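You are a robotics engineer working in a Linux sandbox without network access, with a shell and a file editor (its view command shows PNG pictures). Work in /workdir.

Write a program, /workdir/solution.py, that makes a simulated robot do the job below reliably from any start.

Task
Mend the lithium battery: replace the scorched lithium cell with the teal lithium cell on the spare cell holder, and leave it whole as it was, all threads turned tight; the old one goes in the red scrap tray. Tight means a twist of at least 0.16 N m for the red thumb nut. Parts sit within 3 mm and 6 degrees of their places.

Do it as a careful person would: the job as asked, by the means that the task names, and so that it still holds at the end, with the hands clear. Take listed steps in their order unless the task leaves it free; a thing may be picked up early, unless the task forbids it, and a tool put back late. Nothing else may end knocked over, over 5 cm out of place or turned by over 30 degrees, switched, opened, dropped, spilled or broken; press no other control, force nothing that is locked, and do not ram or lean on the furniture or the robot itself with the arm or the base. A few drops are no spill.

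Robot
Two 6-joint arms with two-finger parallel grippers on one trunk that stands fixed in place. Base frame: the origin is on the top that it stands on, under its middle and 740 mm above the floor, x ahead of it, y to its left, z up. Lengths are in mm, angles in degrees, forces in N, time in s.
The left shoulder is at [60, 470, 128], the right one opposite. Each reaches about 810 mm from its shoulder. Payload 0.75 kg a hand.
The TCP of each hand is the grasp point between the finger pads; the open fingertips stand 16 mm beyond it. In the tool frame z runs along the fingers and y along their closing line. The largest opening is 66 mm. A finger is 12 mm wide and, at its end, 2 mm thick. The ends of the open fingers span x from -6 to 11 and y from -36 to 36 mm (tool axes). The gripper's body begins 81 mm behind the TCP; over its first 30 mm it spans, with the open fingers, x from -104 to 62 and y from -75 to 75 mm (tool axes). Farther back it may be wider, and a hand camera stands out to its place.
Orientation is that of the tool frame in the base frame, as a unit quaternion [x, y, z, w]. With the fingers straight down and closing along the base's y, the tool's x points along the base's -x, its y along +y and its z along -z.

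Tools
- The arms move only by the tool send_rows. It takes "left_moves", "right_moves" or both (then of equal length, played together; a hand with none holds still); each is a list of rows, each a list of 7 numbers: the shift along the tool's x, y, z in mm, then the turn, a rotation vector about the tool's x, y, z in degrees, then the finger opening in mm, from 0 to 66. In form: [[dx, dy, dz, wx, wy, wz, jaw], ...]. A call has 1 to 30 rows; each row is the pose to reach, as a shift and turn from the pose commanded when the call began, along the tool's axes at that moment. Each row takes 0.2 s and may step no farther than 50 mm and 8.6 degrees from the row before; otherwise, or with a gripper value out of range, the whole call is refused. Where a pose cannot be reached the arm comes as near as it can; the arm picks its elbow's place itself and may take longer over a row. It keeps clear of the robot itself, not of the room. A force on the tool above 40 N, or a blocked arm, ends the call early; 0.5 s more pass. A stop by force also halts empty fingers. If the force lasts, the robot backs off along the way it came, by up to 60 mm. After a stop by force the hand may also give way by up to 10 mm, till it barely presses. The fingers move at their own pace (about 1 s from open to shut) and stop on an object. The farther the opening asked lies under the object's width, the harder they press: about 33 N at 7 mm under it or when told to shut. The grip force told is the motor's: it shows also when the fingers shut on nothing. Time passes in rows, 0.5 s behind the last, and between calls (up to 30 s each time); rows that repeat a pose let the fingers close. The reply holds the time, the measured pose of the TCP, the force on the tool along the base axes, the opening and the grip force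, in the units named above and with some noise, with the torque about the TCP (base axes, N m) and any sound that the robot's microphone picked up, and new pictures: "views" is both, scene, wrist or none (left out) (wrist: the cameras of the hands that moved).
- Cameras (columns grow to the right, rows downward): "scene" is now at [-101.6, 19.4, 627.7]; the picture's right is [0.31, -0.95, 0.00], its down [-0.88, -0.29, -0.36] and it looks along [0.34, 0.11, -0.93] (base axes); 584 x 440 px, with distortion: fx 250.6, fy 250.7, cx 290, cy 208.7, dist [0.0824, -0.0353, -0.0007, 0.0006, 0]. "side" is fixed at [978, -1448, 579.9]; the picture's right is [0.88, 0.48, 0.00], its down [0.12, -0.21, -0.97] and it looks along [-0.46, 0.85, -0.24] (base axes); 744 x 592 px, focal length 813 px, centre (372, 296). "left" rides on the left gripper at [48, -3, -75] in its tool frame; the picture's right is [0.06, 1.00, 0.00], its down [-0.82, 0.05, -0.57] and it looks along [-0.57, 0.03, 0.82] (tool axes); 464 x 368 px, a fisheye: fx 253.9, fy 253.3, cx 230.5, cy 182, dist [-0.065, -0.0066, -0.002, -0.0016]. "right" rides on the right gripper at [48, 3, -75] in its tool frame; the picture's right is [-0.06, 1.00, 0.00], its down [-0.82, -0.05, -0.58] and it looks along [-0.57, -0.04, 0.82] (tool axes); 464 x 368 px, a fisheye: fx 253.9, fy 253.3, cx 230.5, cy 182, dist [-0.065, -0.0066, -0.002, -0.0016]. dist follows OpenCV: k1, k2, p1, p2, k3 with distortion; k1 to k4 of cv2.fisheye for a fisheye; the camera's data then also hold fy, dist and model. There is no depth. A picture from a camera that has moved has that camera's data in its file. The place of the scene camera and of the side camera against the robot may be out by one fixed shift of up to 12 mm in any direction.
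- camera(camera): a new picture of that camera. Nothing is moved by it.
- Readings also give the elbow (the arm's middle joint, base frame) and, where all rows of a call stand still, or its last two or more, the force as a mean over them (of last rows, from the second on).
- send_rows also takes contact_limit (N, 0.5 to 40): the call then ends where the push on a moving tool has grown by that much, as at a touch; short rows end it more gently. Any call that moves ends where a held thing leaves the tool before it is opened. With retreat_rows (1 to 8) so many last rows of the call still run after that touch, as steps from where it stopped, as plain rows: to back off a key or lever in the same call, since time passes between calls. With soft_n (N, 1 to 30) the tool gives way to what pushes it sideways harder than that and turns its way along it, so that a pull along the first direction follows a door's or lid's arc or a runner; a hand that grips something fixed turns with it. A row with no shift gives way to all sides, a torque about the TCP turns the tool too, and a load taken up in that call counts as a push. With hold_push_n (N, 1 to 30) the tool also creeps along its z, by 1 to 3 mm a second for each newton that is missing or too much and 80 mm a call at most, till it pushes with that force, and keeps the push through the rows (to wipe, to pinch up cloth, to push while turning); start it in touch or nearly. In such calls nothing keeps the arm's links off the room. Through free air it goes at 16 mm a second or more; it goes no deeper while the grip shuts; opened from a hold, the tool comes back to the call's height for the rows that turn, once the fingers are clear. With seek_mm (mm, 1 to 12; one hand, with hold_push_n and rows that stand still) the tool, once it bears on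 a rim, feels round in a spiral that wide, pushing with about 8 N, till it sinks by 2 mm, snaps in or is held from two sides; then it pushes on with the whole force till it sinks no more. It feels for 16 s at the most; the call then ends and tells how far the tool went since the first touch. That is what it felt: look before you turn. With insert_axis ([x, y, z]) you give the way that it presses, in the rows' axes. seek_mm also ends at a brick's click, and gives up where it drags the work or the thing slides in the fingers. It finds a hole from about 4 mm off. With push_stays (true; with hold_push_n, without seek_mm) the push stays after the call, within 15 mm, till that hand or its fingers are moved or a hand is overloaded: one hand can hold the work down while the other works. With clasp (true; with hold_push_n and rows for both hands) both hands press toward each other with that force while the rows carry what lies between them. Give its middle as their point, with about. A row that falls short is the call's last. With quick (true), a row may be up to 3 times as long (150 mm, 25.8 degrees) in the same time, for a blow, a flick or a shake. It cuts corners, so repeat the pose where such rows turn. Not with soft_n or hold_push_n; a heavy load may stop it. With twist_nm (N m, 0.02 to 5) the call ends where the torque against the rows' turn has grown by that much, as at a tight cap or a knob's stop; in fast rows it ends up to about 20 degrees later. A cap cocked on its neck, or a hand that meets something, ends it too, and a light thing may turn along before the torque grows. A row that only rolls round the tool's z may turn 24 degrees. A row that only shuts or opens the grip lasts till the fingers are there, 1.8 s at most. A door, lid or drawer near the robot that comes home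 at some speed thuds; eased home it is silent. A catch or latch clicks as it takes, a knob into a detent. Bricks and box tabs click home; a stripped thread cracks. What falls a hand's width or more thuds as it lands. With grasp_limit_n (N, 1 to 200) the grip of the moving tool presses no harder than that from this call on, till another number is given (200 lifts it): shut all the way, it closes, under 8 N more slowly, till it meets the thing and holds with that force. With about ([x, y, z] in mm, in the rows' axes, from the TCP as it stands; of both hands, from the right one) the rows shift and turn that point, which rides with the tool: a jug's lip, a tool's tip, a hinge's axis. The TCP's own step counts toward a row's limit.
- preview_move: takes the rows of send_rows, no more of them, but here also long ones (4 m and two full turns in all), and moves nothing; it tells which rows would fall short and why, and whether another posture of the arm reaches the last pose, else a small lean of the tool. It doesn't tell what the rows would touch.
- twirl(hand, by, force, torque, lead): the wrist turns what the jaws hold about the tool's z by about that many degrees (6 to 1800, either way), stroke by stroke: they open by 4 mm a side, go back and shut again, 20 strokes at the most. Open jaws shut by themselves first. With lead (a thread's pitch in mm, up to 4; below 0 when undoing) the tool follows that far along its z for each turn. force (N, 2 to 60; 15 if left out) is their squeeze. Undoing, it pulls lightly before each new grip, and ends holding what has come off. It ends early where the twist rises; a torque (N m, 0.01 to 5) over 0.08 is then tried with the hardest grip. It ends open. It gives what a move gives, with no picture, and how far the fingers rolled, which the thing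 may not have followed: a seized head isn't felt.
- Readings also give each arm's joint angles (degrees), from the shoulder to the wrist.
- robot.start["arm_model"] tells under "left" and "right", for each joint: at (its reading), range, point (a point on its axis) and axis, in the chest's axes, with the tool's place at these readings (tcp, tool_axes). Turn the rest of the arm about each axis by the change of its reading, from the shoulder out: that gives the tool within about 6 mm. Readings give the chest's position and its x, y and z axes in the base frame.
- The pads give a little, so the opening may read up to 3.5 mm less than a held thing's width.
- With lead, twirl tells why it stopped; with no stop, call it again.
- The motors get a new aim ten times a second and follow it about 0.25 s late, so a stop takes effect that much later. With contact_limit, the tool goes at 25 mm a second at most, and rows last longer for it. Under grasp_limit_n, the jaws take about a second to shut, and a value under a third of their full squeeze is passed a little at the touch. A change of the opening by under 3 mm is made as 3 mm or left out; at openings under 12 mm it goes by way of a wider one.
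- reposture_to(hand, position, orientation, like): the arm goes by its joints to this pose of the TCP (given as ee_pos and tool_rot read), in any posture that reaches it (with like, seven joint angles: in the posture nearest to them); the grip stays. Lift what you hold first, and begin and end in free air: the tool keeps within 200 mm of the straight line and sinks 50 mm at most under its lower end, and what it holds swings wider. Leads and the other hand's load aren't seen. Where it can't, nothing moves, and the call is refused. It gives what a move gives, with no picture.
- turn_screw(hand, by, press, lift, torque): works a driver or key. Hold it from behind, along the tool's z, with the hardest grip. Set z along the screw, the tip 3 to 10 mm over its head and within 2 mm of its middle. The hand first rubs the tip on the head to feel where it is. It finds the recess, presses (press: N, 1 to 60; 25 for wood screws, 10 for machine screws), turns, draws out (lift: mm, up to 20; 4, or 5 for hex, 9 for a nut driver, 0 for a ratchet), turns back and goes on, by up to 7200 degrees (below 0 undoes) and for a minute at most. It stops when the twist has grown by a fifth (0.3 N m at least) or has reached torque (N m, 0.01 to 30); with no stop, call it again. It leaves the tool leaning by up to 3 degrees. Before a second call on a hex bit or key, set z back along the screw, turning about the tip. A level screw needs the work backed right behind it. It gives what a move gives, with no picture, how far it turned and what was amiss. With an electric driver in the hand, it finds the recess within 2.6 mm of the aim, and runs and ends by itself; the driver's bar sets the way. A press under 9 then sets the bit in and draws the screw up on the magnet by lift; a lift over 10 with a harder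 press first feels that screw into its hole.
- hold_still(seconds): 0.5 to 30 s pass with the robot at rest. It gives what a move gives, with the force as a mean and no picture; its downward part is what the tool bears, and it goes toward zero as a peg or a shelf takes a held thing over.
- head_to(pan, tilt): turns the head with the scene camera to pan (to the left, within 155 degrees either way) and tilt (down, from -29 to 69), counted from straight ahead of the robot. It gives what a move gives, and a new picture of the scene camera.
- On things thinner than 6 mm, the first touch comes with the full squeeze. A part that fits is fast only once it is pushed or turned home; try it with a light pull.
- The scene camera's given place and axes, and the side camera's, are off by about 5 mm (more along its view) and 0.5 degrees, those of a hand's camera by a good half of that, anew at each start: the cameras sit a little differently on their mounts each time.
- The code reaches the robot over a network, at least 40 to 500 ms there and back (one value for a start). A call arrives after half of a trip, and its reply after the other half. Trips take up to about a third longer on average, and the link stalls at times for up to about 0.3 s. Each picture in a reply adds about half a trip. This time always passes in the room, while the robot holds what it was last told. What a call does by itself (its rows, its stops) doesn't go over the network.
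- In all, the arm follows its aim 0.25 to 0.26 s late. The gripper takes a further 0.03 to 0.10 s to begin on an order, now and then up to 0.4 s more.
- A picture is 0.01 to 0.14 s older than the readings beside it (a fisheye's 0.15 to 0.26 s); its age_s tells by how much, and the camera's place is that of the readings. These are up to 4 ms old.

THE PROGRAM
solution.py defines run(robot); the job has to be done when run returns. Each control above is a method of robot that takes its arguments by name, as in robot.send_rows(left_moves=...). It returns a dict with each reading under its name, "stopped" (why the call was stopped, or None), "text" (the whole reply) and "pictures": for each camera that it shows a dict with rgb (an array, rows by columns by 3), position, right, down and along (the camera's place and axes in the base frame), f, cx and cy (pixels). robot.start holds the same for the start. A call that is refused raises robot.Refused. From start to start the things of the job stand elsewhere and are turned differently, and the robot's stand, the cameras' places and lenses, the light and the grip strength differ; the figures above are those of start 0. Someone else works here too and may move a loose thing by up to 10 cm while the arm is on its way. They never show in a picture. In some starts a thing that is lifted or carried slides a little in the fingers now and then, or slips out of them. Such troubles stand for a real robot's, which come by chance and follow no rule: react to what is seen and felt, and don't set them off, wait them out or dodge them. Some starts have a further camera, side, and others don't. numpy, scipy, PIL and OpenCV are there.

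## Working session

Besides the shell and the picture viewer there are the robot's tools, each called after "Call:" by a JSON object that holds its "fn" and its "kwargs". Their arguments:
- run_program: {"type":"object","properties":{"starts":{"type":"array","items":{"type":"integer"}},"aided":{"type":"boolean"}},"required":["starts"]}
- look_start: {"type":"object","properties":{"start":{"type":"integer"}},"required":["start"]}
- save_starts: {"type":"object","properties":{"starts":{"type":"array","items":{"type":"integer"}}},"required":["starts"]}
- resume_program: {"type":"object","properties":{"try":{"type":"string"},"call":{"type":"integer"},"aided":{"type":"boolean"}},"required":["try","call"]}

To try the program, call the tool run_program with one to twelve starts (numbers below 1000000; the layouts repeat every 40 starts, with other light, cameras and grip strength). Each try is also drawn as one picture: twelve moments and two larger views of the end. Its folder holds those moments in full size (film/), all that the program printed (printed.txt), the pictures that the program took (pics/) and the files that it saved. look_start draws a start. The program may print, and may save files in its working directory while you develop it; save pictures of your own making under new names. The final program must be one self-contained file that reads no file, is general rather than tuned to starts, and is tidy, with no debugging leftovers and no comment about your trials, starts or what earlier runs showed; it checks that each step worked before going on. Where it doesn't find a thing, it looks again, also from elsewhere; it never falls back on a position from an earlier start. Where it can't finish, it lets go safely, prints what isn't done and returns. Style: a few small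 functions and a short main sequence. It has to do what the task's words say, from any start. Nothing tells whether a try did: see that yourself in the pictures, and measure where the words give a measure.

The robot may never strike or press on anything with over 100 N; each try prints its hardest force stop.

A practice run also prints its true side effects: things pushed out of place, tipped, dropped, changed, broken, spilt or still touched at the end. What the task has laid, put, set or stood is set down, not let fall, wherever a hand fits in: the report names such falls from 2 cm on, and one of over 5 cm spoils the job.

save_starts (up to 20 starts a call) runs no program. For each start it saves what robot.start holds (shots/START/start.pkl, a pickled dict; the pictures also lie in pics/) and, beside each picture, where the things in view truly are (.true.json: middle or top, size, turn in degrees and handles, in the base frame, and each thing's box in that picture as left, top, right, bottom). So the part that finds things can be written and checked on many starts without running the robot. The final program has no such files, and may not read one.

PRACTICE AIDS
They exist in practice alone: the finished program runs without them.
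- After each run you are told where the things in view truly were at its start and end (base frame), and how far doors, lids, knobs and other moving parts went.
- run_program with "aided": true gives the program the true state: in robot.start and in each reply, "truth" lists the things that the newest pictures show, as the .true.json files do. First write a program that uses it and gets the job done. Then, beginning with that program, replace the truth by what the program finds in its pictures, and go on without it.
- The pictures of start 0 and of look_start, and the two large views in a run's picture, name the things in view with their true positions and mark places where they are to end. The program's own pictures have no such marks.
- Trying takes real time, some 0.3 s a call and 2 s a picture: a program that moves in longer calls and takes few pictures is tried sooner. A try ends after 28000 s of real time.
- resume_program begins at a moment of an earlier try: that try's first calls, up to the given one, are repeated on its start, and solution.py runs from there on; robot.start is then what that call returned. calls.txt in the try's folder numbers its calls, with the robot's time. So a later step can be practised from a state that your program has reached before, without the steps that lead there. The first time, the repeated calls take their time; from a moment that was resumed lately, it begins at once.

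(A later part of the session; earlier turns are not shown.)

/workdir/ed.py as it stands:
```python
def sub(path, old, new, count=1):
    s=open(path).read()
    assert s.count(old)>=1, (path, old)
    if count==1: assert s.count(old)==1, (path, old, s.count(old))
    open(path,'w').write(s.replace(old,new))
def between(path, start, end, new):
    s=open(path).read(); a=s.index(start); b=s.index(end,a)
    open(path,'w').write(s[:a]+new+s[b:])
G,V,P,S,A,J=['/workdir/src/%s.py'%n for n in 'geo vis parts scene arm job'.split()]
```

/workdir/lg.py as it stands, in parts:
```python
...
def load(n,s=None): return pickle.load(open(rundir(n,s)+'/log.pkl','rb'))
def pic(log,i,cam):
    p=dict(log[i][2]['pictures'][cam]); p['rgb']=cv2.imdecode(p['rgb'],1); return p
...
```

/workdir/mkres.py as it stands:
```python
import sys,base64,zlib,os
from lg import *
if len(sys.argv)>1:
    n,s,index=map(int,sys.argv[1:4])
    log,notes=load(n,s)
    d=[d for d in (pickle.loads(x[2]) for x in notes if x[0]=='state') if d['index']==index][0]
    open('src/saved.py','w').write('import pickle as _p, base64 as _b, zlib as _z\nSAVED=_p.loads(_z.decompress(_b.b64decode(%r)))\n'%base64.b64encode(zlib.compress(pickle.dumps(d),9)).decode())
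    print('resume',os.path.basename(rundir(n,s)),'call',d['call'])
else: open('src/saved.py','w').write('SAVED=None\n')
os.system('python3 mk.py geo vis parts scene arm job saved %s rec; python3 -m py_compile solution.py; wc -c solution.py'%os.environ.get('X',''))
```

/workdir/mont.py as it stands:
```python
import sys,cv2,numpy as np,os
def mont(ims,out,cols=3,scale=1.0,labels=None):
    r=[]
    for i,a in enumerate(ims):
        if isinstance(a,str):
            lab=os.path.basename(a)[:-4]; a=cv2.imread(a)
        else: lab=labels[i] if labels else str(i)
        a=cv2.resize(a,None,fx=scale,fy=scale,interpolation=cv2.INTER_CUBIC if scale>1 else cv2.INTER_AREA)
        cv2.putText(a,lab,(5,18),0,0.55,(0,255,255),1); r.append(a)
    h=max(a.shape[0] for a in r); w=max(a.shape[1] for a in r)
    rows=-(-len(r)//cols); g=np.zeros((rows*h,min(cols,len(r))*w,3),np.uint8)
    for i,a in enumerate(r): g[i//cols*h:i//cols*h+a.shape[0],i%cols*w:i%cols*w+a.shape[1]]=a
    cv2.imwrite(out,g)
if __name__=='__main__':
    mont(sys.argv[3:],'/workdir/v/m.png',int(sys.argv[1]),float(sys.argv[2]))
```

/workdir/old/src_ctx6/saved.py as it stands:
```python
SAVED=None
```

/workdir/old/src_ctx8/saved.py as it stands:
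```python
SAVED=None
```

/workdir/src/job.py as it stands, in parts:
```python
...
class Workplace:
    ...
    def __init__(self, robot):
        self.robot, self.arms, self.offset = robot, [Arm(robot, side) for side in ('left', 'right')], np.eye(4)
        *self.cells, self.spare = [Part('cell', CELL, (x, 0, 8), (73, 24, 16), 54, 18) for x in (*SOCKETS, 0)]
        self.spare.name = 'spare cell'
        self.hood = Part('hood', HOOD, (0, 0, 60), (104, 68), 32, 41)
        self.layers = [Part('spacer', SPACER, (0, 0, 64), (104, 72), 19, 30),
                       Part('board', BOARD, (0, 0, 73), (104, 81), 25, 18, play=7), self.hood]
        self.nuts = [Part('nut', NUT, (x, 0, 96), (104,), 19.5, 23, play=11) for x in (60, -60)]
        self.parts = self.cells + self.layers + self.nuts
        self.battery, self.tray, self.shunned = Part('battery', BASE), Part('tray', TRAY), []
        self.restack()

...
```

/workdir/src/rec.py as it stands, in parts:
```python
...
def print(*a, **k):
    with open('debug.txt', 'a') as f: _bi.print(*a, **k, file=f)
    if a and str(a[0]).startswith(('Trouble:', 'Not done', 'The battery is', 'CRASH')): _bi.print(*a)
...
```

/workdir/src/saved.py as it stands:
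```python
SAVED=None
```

Call:
{"fn": "run_program", "kwargs": {"starts": [1045,1046,1047,1048,1049,1050,1051,1052,1053,1054,1055,1056]}}

```text
start 1045: the program ran to its end; ended at 1121 s after 472 calls; force stops 0; side effects: none; picture: runs/059_start1045/film.png
truly, at the start (base frame, mm): battery base middle [270.0, 138.0, 52.0], turned -74.0 degrees; teal lithium cell middle [262.0, 168.0, 41.0], turned -74.0 degrees; teal lithium cell middle [267.0, 148.0, 41.0], turned -74.0 degrees; teal lithium cell middle [337.0, -74.0, 33.0], turned -15.0 degrees; teal lithium cell middle [279.0, 108.0, 41.0], turned -74.0 degrees; grey battery hood middle [270.0, 138.0, 78.0], turned -74.0 degrees; red thumb nut middle [254.0, 196.0, 102.0], turned -74.0 degrees; red thumb nut middle [286.0, 80.0, 102.0], turned -74.0 degrees; scorched lithium cell middle [273.0, 128.0, 41.0], turned -74.0 degrees; red scrap tray top [249.0, 348.0, 4.0], turned -78.0 degrees; red scrap tray middle [249.0, 348.0, 14.0], turned -78.0 degrees; yellow polishing cloth middle [423.0, 460.0, 18.0], its own corners [[497.0, 440.0, 1.0], [512.0, 524.0, 7.0], [339.0, 437.0, 1.0], [414.0, 334.0, 1.0]], 29% lying open; spare cell holder middle [280.0, -140.0, 11.0], turned -106.0 degrees; battery leaflet middle [490.0, 42.0, 133.0], turned -94.0 degrees
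truly, at the end (base frame, mm): battery base middle [261.0, 146.0, 52.0], turned -71.0 degrees; teal lithium cell middle [251.0, 176.0, 41.0], turned -71.0 degrees; teal lithium cell middle [258.0, 156.0, 41.0], turned -71.0 degrees; teal lithium cell middle [265.0, 136.0, 41.0], turned -124.0 degrees; teal lithium cell middle [272.0, 116.0, 41.0], turned -70.0 degrees; grey battery hood middle [262.0, 146.0, 78.0], turned -70.0 degrees; red thumb nut middle [242.0, 202.0, 102.0], turned -92.0 degrees; red thumb nut middle [281.0, 89.0, 102.0], turned -96.0 degrees; scorched lithium cell middle [256.0, 357.0, 13.0], turned 132.0 degrees; red scrap tray top [249.0, 348.0, 4.0], turned -78.0 degrees; red scrap tray middle [249.0, 348.0, 14.0], turned -78.0 degrees; yellow polishing cloth middle [423.0, 460.0, 18.0], its own corners [[497.0, 440.0, 1.0], [512.0, 524.0, 7.0], [339.0, 437.0, 1.0], [414.0, 334.0, 1.0]], 29% lying open; spare cell holder middle [280.0, -140.0, 11.0], turned -106.0 degrees
The battery is mended.

start 1046: the program ran to its end; ended at 1131 s after 486 calls; force stops 0; side effects: none; picture: runs/059_start1046/film.png
truly, at the start (base frame, mm): battery base middle [201.0, 75.0, 52.0], turned -65.0 degrees; teal lithium cell middle [188.0, 104.0, 41.0], turned -65.0 degrees; teal lithium cell middle [197.0, 85.0, 41.0], turned -65.0 degrees; teal lithium cell middle [218.0, -169.0, 33.0], turned 142.0 degrees; teal lithium cell middle [215.0, 47.0, 41.0], turned -65.0 degrees; grey battery hood middle [201.0, 75.0, 78.0], turned -65.0 degrees; red thumb nut middle [176.0, 129.0, 102.0], turned -65.0 degrees; red thumb nut middle [227.0, 21.0, 102.0], turned -65.0 degrees; scorched lithium cell middle [206.0, 66.0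, 41.0], turned -65.0 degrees; red scrap tray top [210.0, 366.0, 4.0], turned -94.0 degrees; yellow polishing cloth middle [373.0, 460.0, 18.0], its own corners [[447.0, 440.0, 1.0], [462.0, 524.0, 7.0], [289.0, 437.0, 1.0], [364.0, 334.0, 1.0]], 29% lying open; red scrap tray middle [210.0, 366.0, 14.0], turned -94.0 degrees; battery leaflet middle [411.0, 28.0, 133.0], turned -87.0 degrees
truly, at the end (base frame, mm): battery base middle [199.0, 80.0, 52.0], turned -67.0 degrees; teal lithium cell middle [187.0, 109.0, 41.0], turned -67.0 degrees; teal lithium cell middle [195.0, 90.0, 41.0], turned -67.0 degrees; teal lithium cell middle [204.0, 71.0, 41.0], turned 175.0 degrees; teal lithium cell middle [212.0, 51.0, 41.0], turned -67.0 degrees; grey battery hood middle [199.0, 81.0, 78.0], turned -66.0 degrees; red thumb nut middle [176.0, 135.0, 102.0], turned 163.0 degrees; red thumb nut middle [223.0, 25.0, 102.0], turned -158.0 degrees; scorched lithium cell middle [211.0, 364.0, 13.0], turned 12.0 degrees; red scrap tray top [210.0, 366.0, 4.0], turned -94.0 degrees; red scrap tray middle [210.0, 366.0, 14.0], turned -94.0 degrees; yellow polishing cloth middle [373.0, 460.0, 18.0], its own corners [[447.0, 440.0, 1.0], [462.0, 524.0, 7.0], [289.0, 437.0, 1.0], [364.0, 334.0, 1.0]], 29% lying open; spare cell holder middle [225.0, -77.0, 11.0], turned -93.0 degrees
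The battery is mended.

start 1047: the program ran to its end; ended at 1083 s after 470 calls; force stops 0; side effects: none; picture: runs/059_start1047/film.png
truly, at the start (base frame, mm): battery base middle [184.0, 52.0, 52.0], turned -125.0 degrees; teal lithium cell middle [202.0, 78.0, 41.0], turned -125.0 degrees; teal lithium cell middle [190.0, 61.0, 41.0], turned -125.0 degrees; teal lithium cell middle [252.0, -259.0, 37.0], turned -100.0 degrees; teal lithium cell middle [166.0, 27.0, 41.0], turned -125.0 degrees; grey battery hood middle [184.0, 52.0, 78.0], turned -125.0 degrees; red thumb nut middle [218.0, 102.0, 102.0], turned -125.0 degrees; red thumb nut middle [150.0, 3.0, 102.0], turned -125.0 degrees; scorched lithium cell middle [178.0, 44.0, 41.0], turned -125.0 degrees; red scrap tray top [240.0, 270.0, 4.0], turned -90.0 degrees; yellow polishing cloth middle [423.0, 360.0, 18.0], its own corners [[497.0, 340.0, 1.0], [512.0, 424.0, 7.0], [339.0, 337.0, 1.0], [414.0, 234.0, 1.0]], 29% lying open; red scrap tray middle [240.0, 270.0, 14.0], turned -90.0 degrees; spare cell holder middle [252.0, -259.0, 11.0], turned -100.0 degrees; battery leaflet middle [432.0, 8.0, 133.0], turned -85.0 degrees
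truly, at the end (base frame, mm): battery base middle [179.0, 62.0, 52.0], turned -124.0 degrees; teal lithium cell middle [196.0, 89.0, 41.0], turned -124.0 degrees; teal lithium cell middle [185.0, 71.0, 41.0], turned -124.0 degrees; teal lithium cell middle [173.0, 53.0, 41.0], turned -97.0 degrees; teal lithium cell middle [161.0, 36.0, 41.0], turned -124.0 degrees; grey battery hood middle [179.0, 63.0, 78.0], turned -123.0 degrees; red thumb nut middle [212.0, 112.0, 102.0], turned -121.0 degrees; red thumb nut middle [146.0, 12.0, 102.0], turned -159.0 degrees; scorched lithium cell middle [241.0, 272.0, 13.0], turned -59.0 degrees; red scrap tray top [240.0, 270.0, 4.0], turned -90.0 degrees; red scrap tray middle [240.0, 270.0, 14.0], turned -90.0 degrees; spare cell holder middle [252.0, -260.0, 11.0], turned -100.0 degrees; yellow polishing cloth middle [423.0, 360.0, 18.0], its own corners [[497.0, 340.0, 1.0], [512.0, 424.0, 7.0], [339.0, 337.0, 1.0], [414.0, 234.0, 1.0]], 29% lying open
The battery is mended.

start 1048: the program ran to its end; ended at 1076 s after 470 calls; force stops 0; side effects: none; picture: runs/059_start1048/film.png
truly, at the start (base frame, mm): battery base middle [229.0, 29.0, 52.0], turned -49.0 degrees; teal lithium cell middle [209.0, 52.0, 41.0], turned -49.0 degrees; teal lithium cell middle [223.0, 37.0, 41.0], turned -49.0 degrees; teal lithium cell middle [162.0, -230.0, 33.0], turned -143.0 degrees; teal lithium cell middle [250.0, 5.0, 41.0], turned -49.0 degrees; grey battery hood middle [229.0, 29.0, 78.0], turned -49.0 degrees; red thumb nut middle [190.0, 74.0, 102.0], turned -49.0 degrees; red thumb nut middle [269.0, -16.0, 102.0], turned -49.0 degrees; scorched lithium cell middle [236.0, 21.0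, 41.0], turned -49.0 degrees; red scrap tray top [195.0, 208.0, 4.0], turned -92.0 degrees; battery leaflet middle [453.0, -51.0, 133.0], turned -89.0 degrees; spare cell holder middle [225.0, -255.0, 11.0], turned -115.0 degrees; red scrap tray middle [195.0, 208.0, 14.0], turned -92.0 degrees; yellow polishing cloth middle [373.0, 310.0, 18.0], its own corners [[447.0, 290.0, 1.0], [462.0, 374.0, 7.0], [289.0, 288.0, 1.0], [364.0, 185.0, 1.0]], 29% lying open
truly, at the end (base frame, mm): battery base middle [227.0, 29.0, 52.0], turned -55.0 degrees; teal lithium cell middle [209.0, 55.0, 41.0], turned -55.0 degrees; teal lithium cell middle [221.0, 38.0, 41.0], turned -55.0 degrees; teal lithium cell middle [234.0, 20.0, 41.0], turned -79.0 degrees; teal lithium cell middle [246.0, 3.0, 41.0], turned -55.0 degrees; grey battery hood middle [228.0, 30.0, 78.0], turned -55.0 degrees; red thumb nut middle [193.0, 78.0, 102.0], turned -109.0 degrees; red thumb nut middle [262.0, -20.0, 102.0], turned -57.0 degrees; scorched lithium cell middle [205.0, 207.0, 13.0], turned -61.0 degrees; red scrap tray top [195.0, 208.0, 4.0], turned -92.0 degrees; spare cell holder middle [225.0, -255.0, 11.0], turned -115.0 degrees; yellow polishing cloth middle [373.0, 310.0, 18.0], its own corners [[447.0, 290.0, 1.0], [462.0, 374.0, 7.0], [289.0, 288.0, 1.0], [364.0, 185.0, 1.0]], 29% lying open; red scrap tray middle [195.0, 208.0, 14.0], turned -92.0 degrees
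The battery is mended.

start 1049: the program ran to its end; ended at 1091 s after 487 calls; force stops 0; side effects: none; picture: runs/059_start1049/film.png
truly, at the start (base frame, mm): battery base middle [257.0, 90.0, 52.0], turned -43.0 degrees; teal lithium cell middle [234.0, 111.0, 41.0], turned -43.0 degrees; teal lithium cell middle [250.0, 97.0, 41.0], turned -43.0 degrees; teal lithium cell middle [211.0, -175.0, 33.0], turned 108.0 degrees; teal lithium cell middle [280.0, 68.0, 41.0], turned -43.0 degrees; grey battery hood middle [257.0, 89.0, 78.0], turned -43.0 degrees; red thumb nut middle [214.0, 130.0, 102.0], turned -43.0 degrees; red thumb nut middle [301.0, 49.0, 102.0], turned -43.0 degrees; scorched lithium cell middle [265.0, 82.0, 41.0], turned -43.0 degrees; red scrap tray top [271.0, 272.0, 4.0], turned -88.0 degrees; red scrap tray middle [271.0, 272.0, 14.0], turned -88.0 degrees; yellow polishing cloth middle [423.0, 410.0, 18.0], its own corners [[497.0, 390.0, 1.0], [512.0, 474.0, 7.0], [339.0, 387.0, 1.0], [414.0, 284.0, 1.0]], 29% lying open; battery leaflet middle [473.0, 42.0, 133.0], turned -94.0 degrees; spare cell holder middle [264.0, -125.0, 11.0], turned -92.0 degrees
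truly, at the end (base frame, mm): battery base middle [255.0, 99.0, 52.0], turned -49.0 degrees; teal lithium cell middle [235.0, 123.0, 41.0], turned -49.0 degrees; teal lithium cell middle [248.0, 107.0, 41.0], turned -49.0 degrees; teal lithium cell middle [262.0, 91.0, 41.0], turned 140.0 degrees; teal lithium cell middle [276.0, 75.0, 41.0], turned -49.0 degrees; grey battery hood middle [255.0, 99.0, 78.0], turned -49.0 degrees; red thumb nut middle [216.0, 144.0, 102.0], turned -132.0 degrees; red thumb nut middle [295.0, 54.0, 102.0], turned -139.0 degrees; scorched lithium cell middle [274.0, 235.0, 13.0], turned 109.0 degrees; red scrap tray top [270.0, 272.0, 4.0], turned -88.0 degrees; red scrap tray middle [270.0, 272.0, 14.0], turned -88.0 degrees; yellow polishing cloth middle [423.0, 410.0, 18.0], its own corners [[497.0, 390.0, 1.0], [512.0, 474.0, 7.0], [339.0, 387.0, 1.0], [414.0, 284.0, 1.0]], 29% lying open; spare cell holder middle [264.0, -125.0, 11.0], turned -92.0 degrees
The battery is mended.

start 1050: the program ran to its end; ended at 1410 s after 584 calls; force stops 1, the hardest at 44 N; side effects: none; picture: runs/059_start1050/film.png
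truly, at the start (base frame, mm): battery base middle [240.0, -50.0, 52.0], turned -57.0 degrees; teal lithium cell middle [223.0, -24.0, 41.0], turned -57.0 degrees; teal lithium cell middle [235.0, -42.0, 41.0], turned -57.0 degrees; teal lithium cell middle [222.0, -314.0, 9.0], turned 178.0 degrees; teal lithium cell middle [258.0, -77.0, 41.0], turned -57.0 degrees; grey battery hood middle [240.0, -50.0, 78.0], turned -57.0 degrees; red thumb nut middle [207.0, 0.0, 102.0], turned -57.0 degrees; red thumb nut middle [273.0, -101.0, 102.0], turned -57.0 degrees; scorched lithium cell middle [246.0, -59.0, 41.0], turned -57.0 degrees; red scrap tray top [191.0, 199.0, 4.0], turned -109.0 degrees; battery leaflet middle [445.0, -133.0, 133.0], turned -93.0 degrees; spare cell holder middle [220.0, -242.0, 11.0], turned -91.0 degrees; red scrap tray middle [191.0, 199.0, 14.0], turned -109.0 degrees; yellow polishing cloth middle [373.0, 310.0, 18.0], its own corners [[447.0, 290.0, 1.0], [462.0, 374.0, 7.0], [289.0, 287.0, 1.0], [364.0, 184.0, 1.0]], 29% lying open
truly, at the end (base frame, mm): battery base middle [239.0, -48.0, 52.0], turned -60.0 degrees; teal lithium cell middle [223.0, -21.0, 41.0], turned -59.0 degrees; teal lithium cell middle [233.0, -39.0, 41.0], turned -60.0 degrees; teal lithium cell middle [244.0, -57.0, 41.0], turned -70.0 degrees; teal lithium cell middle [255.0, -76.0, 41.0], turned -60.0 degrees; grey battery hood middle [239.0, -48.0, 78.0], turned -60.0 degrees; red thumb nut middle [209.0, 4.0, 102.0], turned -129.0 degrees; red thumb nut middle [269.0, -100.0, 102.0], turned -171.0 degrees; scorched lithium cell middle [191.0, 203.0, 13.0], turned -22.0 degrees; red scrap tray top [191.0, 199.0, 4.0], turned -109.0 degrees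; yellow polishing cloth middle [373.0, 310.0, 18.0], its own corners [[447.0, 290.0, 1.0], [462.0, 374.0, 7.0], [289.0, 287.0, 1.0], [364.0, 184.0, 1.0]], 29% lying open; spare cell holder middle [220.0, -242.0, 11.0], turned -91.0 degrees; red scrap tray middle [191.0, 199.0, 14.0], turned -109.0 degrees; battery leaflet middle [445.0, -133.0, 133.0], turned -93.0 degrees
Trouble: the spacer is not where it was
Trouble: the right hand does not get to [143. -32.  18.]
The battery is mended.

start 1051: the program ran to its end; ended at 1144 s after 488 calls; force stops 0; side effects: none; picture: runs/059_start1051/film.png
truly, at the start (base frame, mm): battery base middle [177.0, 66.0, 52.0], turned -143.0 degrees; teal lithium cell middle [203.0, 84.0, 41.0], turned -143.0 degrees; teal lithium cell middle [186.0, 72.0, 41.0], turned -143.0 degrees; teal lithium cell middle [207.0, -78.0, 33.0], turned 175.0 degrees; teal lithium cell middle [152.0, 47.0, 41.0], turned -143.0 degrees; grey battery hood middle [177.0, 66.0, 78.0], turned -143.0 degrees; red thumb nut middle [225.0, 102.0, 102.0], turned -143.0 degrees; red thumb nut middle [129.0, 30.0, 102.0], turned -143.0 degrees; scorched lithium cell middle [169.0, 59.0, 41.0], turned -143.0 degrees; red scrap tray top [274.0, 335.0, 4.0], turned -104.0 degrees; yellow polishing cloth middle [423.0, 460.0, 18.0], its own corners [[497.0, 440.0, 1.0], [512.0, 524.0, 7.0], [339.0, 437.0, 1.0], [414.0, 334.0, 1.0]], 29% lying open; red scrap tray middle [274.0, 335.0, 14.0], turned -104.0 degrees; spare cell holder middle [259.0, -151.0, 11.0], turned -86.0 degrees
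truly, at the end (base frame, mm): battery base middle [175.0, 76.0, 52.0], turned -145.0 degrees; teal lithium cell middle [201.0, 94.0, 41.0], turned -145.0 degrees; teal lithium cell middle [184.0, 82.0, 41.0], turned -145.0 degrees; teal lithium cell middle [167.0, 70.0, 41.0], turned 140.0 degrees; teal lithium cell middle [150.0, 58.0, 41.0], turned -145.0 degrees; grey battery hood middle [175.0, 77.0, 78.0], turned -145.0 degrees; red thumb nut middle [224.0, 111.0, 102.0], turned 140.0 degrees; red thumb nut middle [127.0, 41.0, 102.0], turned 135.0 degrees; scorched lithium cell middle [279.0, 343.0, 13.0], turned 151.0 degrees; red scrap tray top [274.0, 335.0, 4.0], turned -104.0 degrees; red scrap tray middle [274.0, 335.0, 14.0], turned -104.0 degrees; yellow polishing cloth middle [423.0, 460.0, 18.0], its own corners [[497.0, 440.0, 1.0], [512.0, 524.0, 7.0], [339.0, 437.0, 1.0], [414.0, 334.0, 1.0]], 29% lying open; spare cell holder middle [259.0, -151.0, 11.0], turned -86.0 degrees
The battery is mended.

start 1052: the program ran to its end; ended at 1092 s after 473 calls; force stops 0; side effects: none; picture: runs/059_start1052/film.png
truly, at the start (base frame, mm): battery base middle [140.0, 20.0, 52.0], turned 111.0 degrees; teal lithium cell middle [151.0, -9.0, 41.0], turned 111.0 degrees; teal lithium cell middle [144.0, 11.0, 41.0], turned 111.0 degrees; teal lithium cell middle [-29.0, 221.0, 37.0], turned 78.0 degrees; teal lithium cell middle [128.0, 50.0, 41.0], turned 111.0 degrees; grey battery hood middle [140.0, 20.0, 78.0], turned 111.0 degrees; red thumb nut middle [162.0, -36.0, 102.0], turned 111.0 degrees; red thumb nut middle [118.0, 76.0, 102.0], turned 111.0 degrees; scorched lithium cell middle [136.0, 30.0,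 41.0], turned 111.0 degrees; red scrap tray top [8.0, -194.0, 4.0], turned 102.0 degrees; red scrap tray middle [8.0, -194.0, 14.0], turned 102.0 degrees; spare cell holder middle [-29.0, 221.0, 11.0], turned 78.0 degrees
truly, at the end (base frame, mm): battery base middle [142.0, 25.0, 52.0], turned 113.0 degrees; teal lithium cell middle [154.0, -4.0, 41.0], turned 113.0 degrees; teal lithium cell middle [146.0, 15.0, 41.0], turned 113.0 degrees; teal lithium cell middle [139.0, 35.0, 41.0], turned 2.0 degrees; teal lithium cell middle [130.0, 54.0, 41.0], turned 113.0 degrees; grey battery hood middle [143.0, 25.0, 78.0], turned 113.0 degrees; red thumb nut middle [165.0, -31.0, 102.0], turned 140.0 degrees; red thumb nut middle [119.0, 80.0, 102.0], turned -6.0 degrees; scorched lithium cell middle [-2.0, -187.0, 13.0], turned 119.0 degrees; red scrap tray top [8.0, -194.0, 4.0], turned 102.0 degrees; spare cell holder middle [-29.0, 221.0, 11.0], turned 78.0 degrees; red scrap tray middle [8.0, -194.0, 14.0], turned 102.0 degrees
The battery is mended.

start 1053: the program ran to its end; ended at 1143 s after 476 calls; force stops 0; side effects: none; picture: runs/059_start1053/film.png
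truly, at the start (base frame, mm): battery base middle [149.0, 75.0, 52.0], turned -128.0 degrees; teal lithium cell middle [168.0, 99.0, 41.0], turned -128.0 degrees; teal lithium cell middle [155.0, 83.0, 41.0], turned -128.0 degrees; teal lithium cell middle [252.0, -136.0, 33.0], turned -83.0 degrees; teal lithium cell middle [129.0, 50.0, 41.0], turned -128.0 degrees; grey battery hood middle [149.0, 75.0, 78.0], turned -128.0 degrees; red thumb nut middle [185.0, 122.0, 102.0], turned -128.0 degrees; red thumb nut middle [112.0, 27.0, 102.0], turned -128.0 degrees; scorched lithium cell middle [142.0, 66.0, 41.0], turned -128.0 degrees; red scrap tray top [251.0, 279.0, 4.0], turned -112.0 degrees; yellow polishing cloth middle [423.0, 410.0, 18.0], its own corners [[497.0, 390.0, 1.0], [512.0, 474.0, 7.0], [339.0, 387.0, 1.0], [414.0, 284.0, 1.0]], 29% lying open; red scrap tray middle [251.0, 279.0, 14.0], turned -112.0 degrees; spare cell holder middle [270.0, -214.0, 11.0], turned -76.0 degrees
truly, at the end (base frame, mm): battery base middle [148.0, 81.0, 52.0], turned -130.0 degrees; teal lithium cell middle [169.0, 105.0, 41.0], turned -130.0 degrees; teal lithium cell middle [156.0, 89.0, 41.0], turned -130.0 degrees; teal lithium cell middle [142.0, 73.0, 41.0], turned -93.0 degrees; teal lithium cell middle [129.0, 56.0, 41.0], turned -130.0 degrees; grey battery hood middle [149.0, 80.0, 78.0], turned -130.0 degrees; red thumb nut middle [187.0, 127.0, 102.0], turned -167.0 degrees; red thumb nut middle [110.0, 35.0, 102.0], turned -66.0 degrees; scorched lithium cell middle [255.0, 283.0, 13.0], turned 144.0 degrees; red scrap tray top [251.0, 279.0, 4.0], turned -112.0 degrees; red scrap tray middle [251.0, 279.0, 14.0], turned -112.0 degrees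; spare cell holder middle [270.0, -214.0, 11.0], turned -76.0 degrees; yellow polishing cloth middle [423.0, 410.0, 18.0], its own corners [[497.0, 390.0, 1.0], [512.0, 474.0, 7.0], [339.0, 387.0, 1.0], [414.0, 284.0, 1.0]], 29% lying open
The battery is mended.

start 1054: the program ran to its end; ended at 1390 s after 475 calls; force stops 0; side effects: none; picture: runs/059_start1054/film.png
truly, at the start (base frame, mm): battery base middle [64.0, -180.0, 52.0], turned -142.0 degrees; teal lithium cell middle [89.0, -161.0, 41.0], turned -142.0 degrees; teal lithium cell middle [72.0, -174.0, 41.0], turned -142.0 degrees; teal lithium cell middle [205.0, -316.0, 37.0], turned -94.0 degrees; teal lithium cell middle [39.0, -199.0, 41.0], turned -142.0 degrees; grey battery hood middle [64.0, -180.0, 78.0], turned -142.0 degrees; red thumb nut middle [111.0, -143.0, 102.0], turned -142.0 degrees; red thumb nut middle [17.0, -217.0, 102.0], turned -142.0 degrees; scorched lithium cell middle [56.0, -187.0, 41.0], turned -142.0 degrees; red scrap tray top [190.0, 220.0, 4.0], turned -90.0 degrees; yellow polishing cloth middle [373.0, 310.0, 18.0], its own corners [[447.0, 290.0, 1.0], [462.0, 374.0, 7.0], [289.0, 287.0, 1.0], [364.0, 184.0, 1.0]], 29% lying open; spare cell holder middle [205.0, -316.0, 11.0], turned -94.0 degrees; red scrap tray middle [190.0, 220.0, 14.0], turned -90.0 degrees; battery leaflet middle [397.0, -80.0, 133.0], turned -103.0 degrees
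truly, at the end (base frame, mm): battery base middle [64.0, -189.0, 52.0], turned -142.0 degrees; teal lithium cell middle [89.0, -170.0, 41.0], turned -142.0 degrees; teal lithium cell middle [72.0, -183.0, 41.0], turned -142.0 degrees; teal lithium cell middle [56.0, -196.0, 41.0], turned -167.0 degrees; teal lithium cell middle [39.0, -209.0, 41.0], turned -142.0 degrees; orange cell spacer middle [64.0, -189.0, 70.0], turned -142.0 degrees; blue contact board middle [64.0, -189.0, 82.0], turned -142.0 degrees; grey battery hood middle [64.0, -189.0, 78.0], turned -142.0 degrees; red thumb nut middle [111.0, -152.0, 102.0], turned 146.0 degrees; red thumb nut middle [16.0, -226.0, 102.0], turned 160.0 degrees; scorched lithium cell middle [160.0, 225.0, 13.0], turned -15.0 degrees; red scrap tray top [190.0, 220.0, 4.0], turned -90.0 degrees; spare cell holder middle [205.0, -316.0, 11.0], turned -94.0 degrees; yellow polishing cloth middle [373.0, 310.0, 18.0], its own corners [[447.0, 290.0, 1.0], [462.0, 374.0, 7.0], [289.0, 287.0, 1.0], [364.0, 184.0, 1.0]], 29% lying open; red scrap tray middle [190.0, 220.0, 14.0], turned -90.0 degrees; battery leaflet middle [397.0, -80.0, 133.0], turned -103.0 degrees
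The battery is mended.

start 1055: the program ran to its end; ended at 1287 s after 478 calls; force stops 0; side effects: none; picture: runs/059_start1055/film.png
truly, at the start (base frame, mm): battery base middle [170.0, 43.0, 52.0], turned -111.0 degrees; teal lithium cell middle [182.0, 72.0, 41.0], turned -111.0 degrees; teal lithium cell middle [174.0, 53.0, 41.0], turned -111.0 degrees; teal lithium cell middle [221.0, -124.0, 33.0], turned -146.0 degrees; teal lithium cell middle [159.0, 13.0, 41.0], turned -111.0 degrees; grey battery hood middle [170.0, 43.0, 78.0], turned -111.0 degrees; red thumb nut middle [192.0, 99.0, 102.0], turned -111.0 degrees; red thumb nut middle [149.0, -13.0, 102.0], turned -111.0 degrees; scorched lithium cell middle [167.0, 33.0, 41.0], turned -111.0 degrees; red scrap tray top [193.0, 309.0, 4.0], turned -90.0 degrees; red scrap tray middle [193.0, 309.0, 14.0], turned -90.0 degrees; yellow polishing cloth middle [373.0, 410.0, 18.0], its own corners [[447.0, 390.0, 1.0], [462.0, 474.0, 7.0], [289.0, 387.0, 1.0], [364.0, 284.0, 1.0]], 29% lying open; spare cell holder middle [203.0, -192.0, 11.0], turned -95.0 degrees; battery leaflet middle [380.0, 45.0, 133.0], turned -94.0 degrees
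truly, at the end (base frame, mm): battery base middle [166.0, 38.0, 52.0], turned -109.0 degrees; teal lithium cell middle [176.0, 68.0, 41.0], turned -109.0 degrees; teal lithium cell middle [169.0, 48.0, 41.0], turned -109.0 degrees; teal lithium cell middle [162.0, 28.0, 41.0], turned 105.0 degrees; teal lithium cell middle [155.0, 8.0, 41.0], turned -109.0 degrees; grey battery hood middle [166.0, 38.0, 78.0], turned -109.0 degrees; red thumb nut middle [186.0, 94.0, 102.0], turned -142.0 degrees; red thumb nut middle [146.0, -19.0, 102.0], turned 154.0 degrees; scorched lithium cell middle [193.0, 317.0, 13.0], turned 165.0 degrees; red scrap tray top [193.0, 309.0, 4.0], turned -90.0 degrees; red scrap tray middle [193.0, 309.0, 14.0], turned -90.0 degrees; yellow polishing cloth middle [373.0, 410.0, 18.0], its own corners [[447.0, 390.0, 1.0], [462.0, 474.0, 7.0], [289.0, 387.0, 1.0], [364.0, 284.0, 1.0]], 29% lying open; spare cell holder middle [203.0, -192.0, 11.0], turned -95.0 degrees; battery leaflet middle [380.0, 45.0, 133.0], turned -94.0 degrees
The battery is mended.

start 1056: the program ran to its end; ended at 1167 s after 501 calls; force stops 0; side effects: none; picture: runs/059_start1056/film.png
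truly, at the start (base frame, mm): battery base middle [192.0, 38.0, 52.0], turned -41.0 degrees; teal lithium cell middle [168.0, 59.0, 41.0], turned -41.0 degrees; teal lithium cell middle [184.0, 45.0, 41.0], turned -41.0 degrees; teal lithium cell middle [286.0, -208.0, 37.0], turned -107.0 degrees; teal lithium cell middle [216.0, 17.0, 41.0], turned -41.0 degrees; grey battery hood middle [192.0, 38.0, 78.0], turned -41.0 degrees; red thumb nut middle [147.0, 77.0, 102.0], turned -41.0 degrees; red thumb nut middle [237.0, -2.0, 102.0], turned -41.0 degrees; scorched lithium cell middle [200.0, 31.0, 41.0], turned -41.0 degrees; red scrap tray top [263.0, 237.0, 4.0], turned -78.0 degrees; yellow polishing cloth middle [423.0, 360.0, 18.0], its own corners [[497.0, 340.0, 1.0], [512.0, 424.0, 7.0], [339.0, 337.0, 1.0], [414.0, 234.0, 1.0]], 29% lying open; red scrap tray middle [263.0, 237.0, 14.0], turned -78.0 degrees; spare cell holder middle [286.0, -208.0, 11.0], turned -107.0 degrees; battery leaflet middle [505.0, -60.0, 133.0], turned -87.0 degrees
truly, at the end (base frame, mm): battery base middle [192.0, 29.0, 52.0], turned -48.0 degrees; teal lithium cell middle [171.0, 53.0, 41.0], turned -48.0 degrees; teal lithium cell middle [185.0, 37.0, 41.0], turned -48.0 degrees; teal lithium cell middle [199.0, 21.0, 41.0], turned -24.0 degrees; teal lithium cell middle [213.0, 6.0, 41.0], turned -48.0 degrees; grey battery hood middle [192.0, 30.0, 78.0], turned -48.0 degrees; red thumb nut middle [152.0, 74.0, 102.0], turned -97.0 degrees; red thumb nut middle [232.0, -15.0, 102.0], turned 124.0 degrees; scorched lithium cell middle [265.0, 247.0, 13.0], turned -168.0 degrees; red scrap tray top [263.0, 237.0, 4.0], turned -78.0 degrees; red scrap tray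 middle [263.0, 237.0, 14.0], turned -78.0 degrees; yellow polishing cloth middle [423.0, 360.0, 18.0], its own corners [[497.0, 340.0, 1.0], [512.0, 424.0, 7.0], [339.0, 337.0, 1.0], [414.0, 234.0, 1.0]], 29% lying open; spare cell holder middle [286.0, -208.0, 11.0], turned -107.0 degrees
Trouble: the spacer is not where it was
The battery is mended.
```

```bash
cd /workdir; sed -n '/== 9/,/== 10/p' runs/059_start1050/debug.txt | cut -c1-190
```

```text
== 9 fit the spacer call 334 t=850
   sight spacer 25 spacer [15.4 44.1  0.2  0.5] 0.39
Trouble: the spacer is not where it was
   at call 337 t=855
scene spacer [(0.94, array([140., -28.,   0.]))]
   confirm spacer [(0.81, 0.99, array([141.4, -32. ,  -0.2])), (0.3, 0.99, array([141.4, -32. ,   0. ]))] 
   sight spacer 25 spacer [ 1.5  0.1 -0.3 -0.1] 1.00
   sight spacer 5 spacer [-0.   0.3 -0.7 -0.1] 1.00
Trouble: the right hand does not get to [143. -32.  18.]
   at call 357 t=896
   STOP stopped in row 1 (right hand): the force on the tool passed its limit at 44 N (the readings are from after the stop); th []
   sight spacer 25 spacer [-0.1 -0.4  0.3  0.2] 1.00
   sight spacer 5 spacer [ 0.5  0.6 -0.3 -0.1] 1.00
   hold spacer [ 0.3  0.8  0.   0.5 -0.1  0.1] z 19.1 0.94 29.1 px 2.2 
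   sight battery 25 battery [ 0.  -0.1 -0.  -0.9] 0.77
   sight battery 6 battery [ 0.1  0.1 -0.  -0. ] 0.85
   hold spacer [-0.2  0.   0.1  0.2 -0.1  0. ] z 19.0 0.98 29.1 px 0.6 
   gate 104 [0.4 0.1] [ 0.8 -0.6  0.2] at 94.9 
   gate 72 [0.7 0.2] [ 0.5 -0.4  0.1] at 63.3 
   hold spacer [-0.   0.   0.   0.2 -0.2  0.1] z 19.1 0.94 29.1 px 0.5 
   sight spacer 6 battery [ 0.2  0.1 -0.   0. ] 1.00
   seat spacer [ 0.3  0.  -0.7  0.1 -0.2  0.1] 0.99 
== 10 fit the board call 396 t=967
```

```bash
cd /workdir; python3 - <<'E'
from lg import *
log,notes=load(59,1050)
for i in range(346,372):
    n,k,r=log[i]
    if 'right_ee_pos' in r: print(i,n,r['right_ee_pos'],r['right_wrist_force'],r['right_width'],r['right_joint angles'],[l[:150] for l in r['text'].split('\n') if 'stop' in l and 'so far' not in l or 'reach' in l])
ims=[cv2.resize(pic(log,i,c)['rgb'][:,:,::-1],(584,440)) for i in range(338,362) for c in log[i][2].get('pictures',{})]
mont(ims[-6:],'v/m.png',3,.9,None) if False else cv2.imwrite('v/m.png',np.vstack([np.hstack(ims[:2]),np.hstack(ims[-3:-1])]))
E
```

```text
346 send_rows [158.5, -59.0, 144.9] [1.6, 10.8, 2.9] 65.8 [77.4, 15.3, 0.0, 85.7, -1.9, 81.4, -39.4] []
348 send_rows [148.3, -38.2, 50.0] [-1.1, -0.2, 0.0] 47.9 [79.2, 24.0, 0.0, 91.4, -1.8, 66.6, -37.3] []
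349 send_rows [146.4, -38.7, 48.0] [-0.1, 1.6, 1.6] 47.9 [79.5, 23.9, 0.0, 91.9, -2.0, 66.0, -37.3] []
350 send_rows [146.4, -38.7, 47.9] [0.3, 1.6, 1.3] 47.9 [79.5, 23.9, 0.0, 91.9, -2.0, 66.0, -37.3] []
351 send_rows [146.2, -39.2, 27.5] [-2.0, -8.6, -1.3] 47.9 [79.5, 25.8, 0.0, 93.1, -2.0, 63.2, -37.4] []
352 send_rows [147.9, -34.5, 26.2] [-1.1, 4.5, 14.6] 47.9 [79.5, 25.8, 0.0, 93.4, -2.4, 61.3, -35.7] []
353 send_rows [147.0, -35.3, 26.4] [-6.0, -13.6, 14.6] 47.9 [79.6, 25.7, 0.0, 93.5, -2.2, 61.4, -35.8] []
354 send_rows [147.1, -35.1, 26.5] [-2.9, -3.4, 19.2] 47.9 [79.5, 25.7, 0.0, 93.5, -2.1, 61.3, -35.9] []
355 send_rows [147.0, -35.3, 26.5] [-4.4, -6.3, 23.9] 47.9 [79.5, 25.7, 0.0, 93.6, -2.1, 61.3, -36.0] []
356 send_rows [147.5, -35.3, 26.5] [-5.3, -7.5, 28.5] 47.9 [79.5, 25.7, 0.0, 93.6, -2.1, 61.3, -36.3] []
357 send_rows [147.5, -35.0, 26.4] [-5.7, -9.7, 30.1] 47.9 [79.4, 25.7, 0.0, 93.6, -2.1, 61.2, -36.5] []
358 send_rows [145.4, -35.4, 27.0] [0.2, 4.3, 0.5] 58.4 [79.5, 25.6, 0.0, 93.6, -1.5, 61.4, -36.9] ['stopped in row 1 (right hand): the force on the tool passed its limit at 44 N (the readings are from after the stop); the commanded pose is now the me']
359 send_rows [141.1, -42.1, 42.7] [-1.4, -0.6, -3.5] 65.5 [79.4, 25.1, 0.0, 91.1, -0.4, 68.1, -39.5] []
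360 send_rows [140.9, -43.6, 130.1] [-0.9, -5.4, -5.0] 65.5 [79.9, 19.5, 0.0, 82.4, -1.4, 82.6, -40.0] []
361 send_rows [234.5, -379.9, 324.9] [-2.5, -1.3, -6.5] 65.5 [27.8, -25.7, 0.0, 96.2, -0.5, 112.3, 10.2] []
362 send_rows [157.7, -59.6, 143.2] [-1.6, -10.9, -5.4] 65.5 [77.7, 15.6, 0.0, 85.7, -2.5, 81.7, -39.5] []
363 send_rows [157.7, -59.4, 143.4] [-2.3, -9.2, -5.0] 65.5 [77.8, 15.6, 0.0, 85.6, -2.5, 81.7, -39.5] []
365 send_rows [145.9, -36.0, 47.1] [1.0, 7.0, 0.8] 48.4 [79.6, 24.6, 0.0, 90.9, -1.9, 66.6, -37.9] []
366 send_rows [145.7, -40.0, 43.3] [0.3, 6.9, -3.2] 48.4 [79.5, 24.6, 0.0, 91.9, -1.8, 66.2, -37.3] []
367 send_rows [145.8, -40.0, 43.3] [0.3, 7.0, -1.2] 48.4 [79.5, 24.5, 0.0, 91.9, -1.8, 66.2, -37.3] []
368 send_rows [147.3, -37.6, 31.7] [0.7, 2.4, 0.1] 48.4 [79.4, 25.6, 0.0, 92.5, -2.0, 63.8, -37.3] []
369 send_rows [146.4, -39.3, 28.1] [-2.0, -2.1, -2.7] 48.4 [79.4, 25.6, 0.0, 93.3, -1.9, 63.0, -37.3] []
370 send_rows [145.4, -39.7, 16.1] [-3.7, -13.5, -2.7] 48.4 [79.5, 26.8, 0.0, 93.9, -1.8, 61.6, -37.4] []
371 send_rows [145.3, -38.7, 14.8] [-0.6, 1.6, -0.6] 48.4 [79.5, 26.8, 0.0, 94.2, -1.8, 60.8, -37.4] []
```

View /workdir/v/m.png

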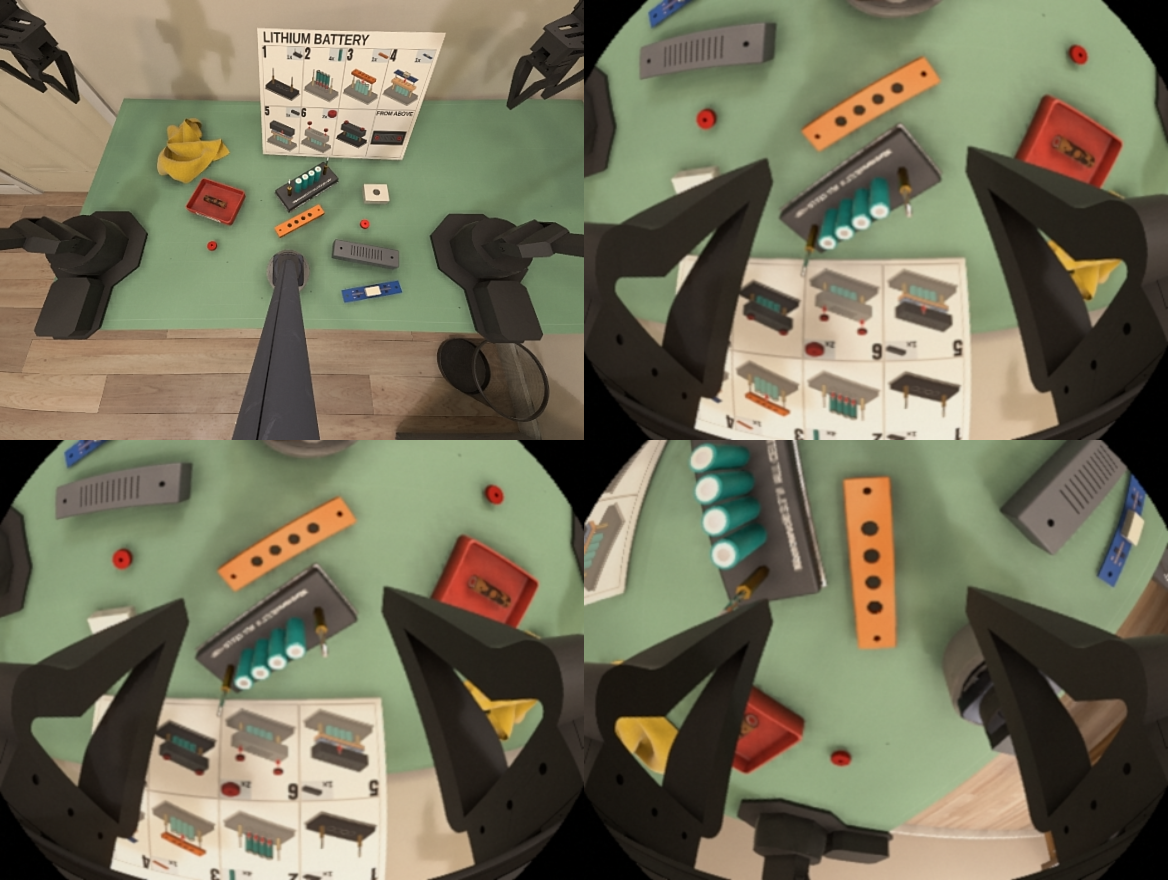

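```bash
cd /workdir; python3 - <<'E'
from ed import *
sub(J,"(104, 68), 32, 41)","(104, 68), 32, 41, play=12)")
sub(J,"(104, 72), 19, 30),","(104, 72), 19, 30, play=11),")
E
python3 mkres.py
```

```text
73524 solution.py
```

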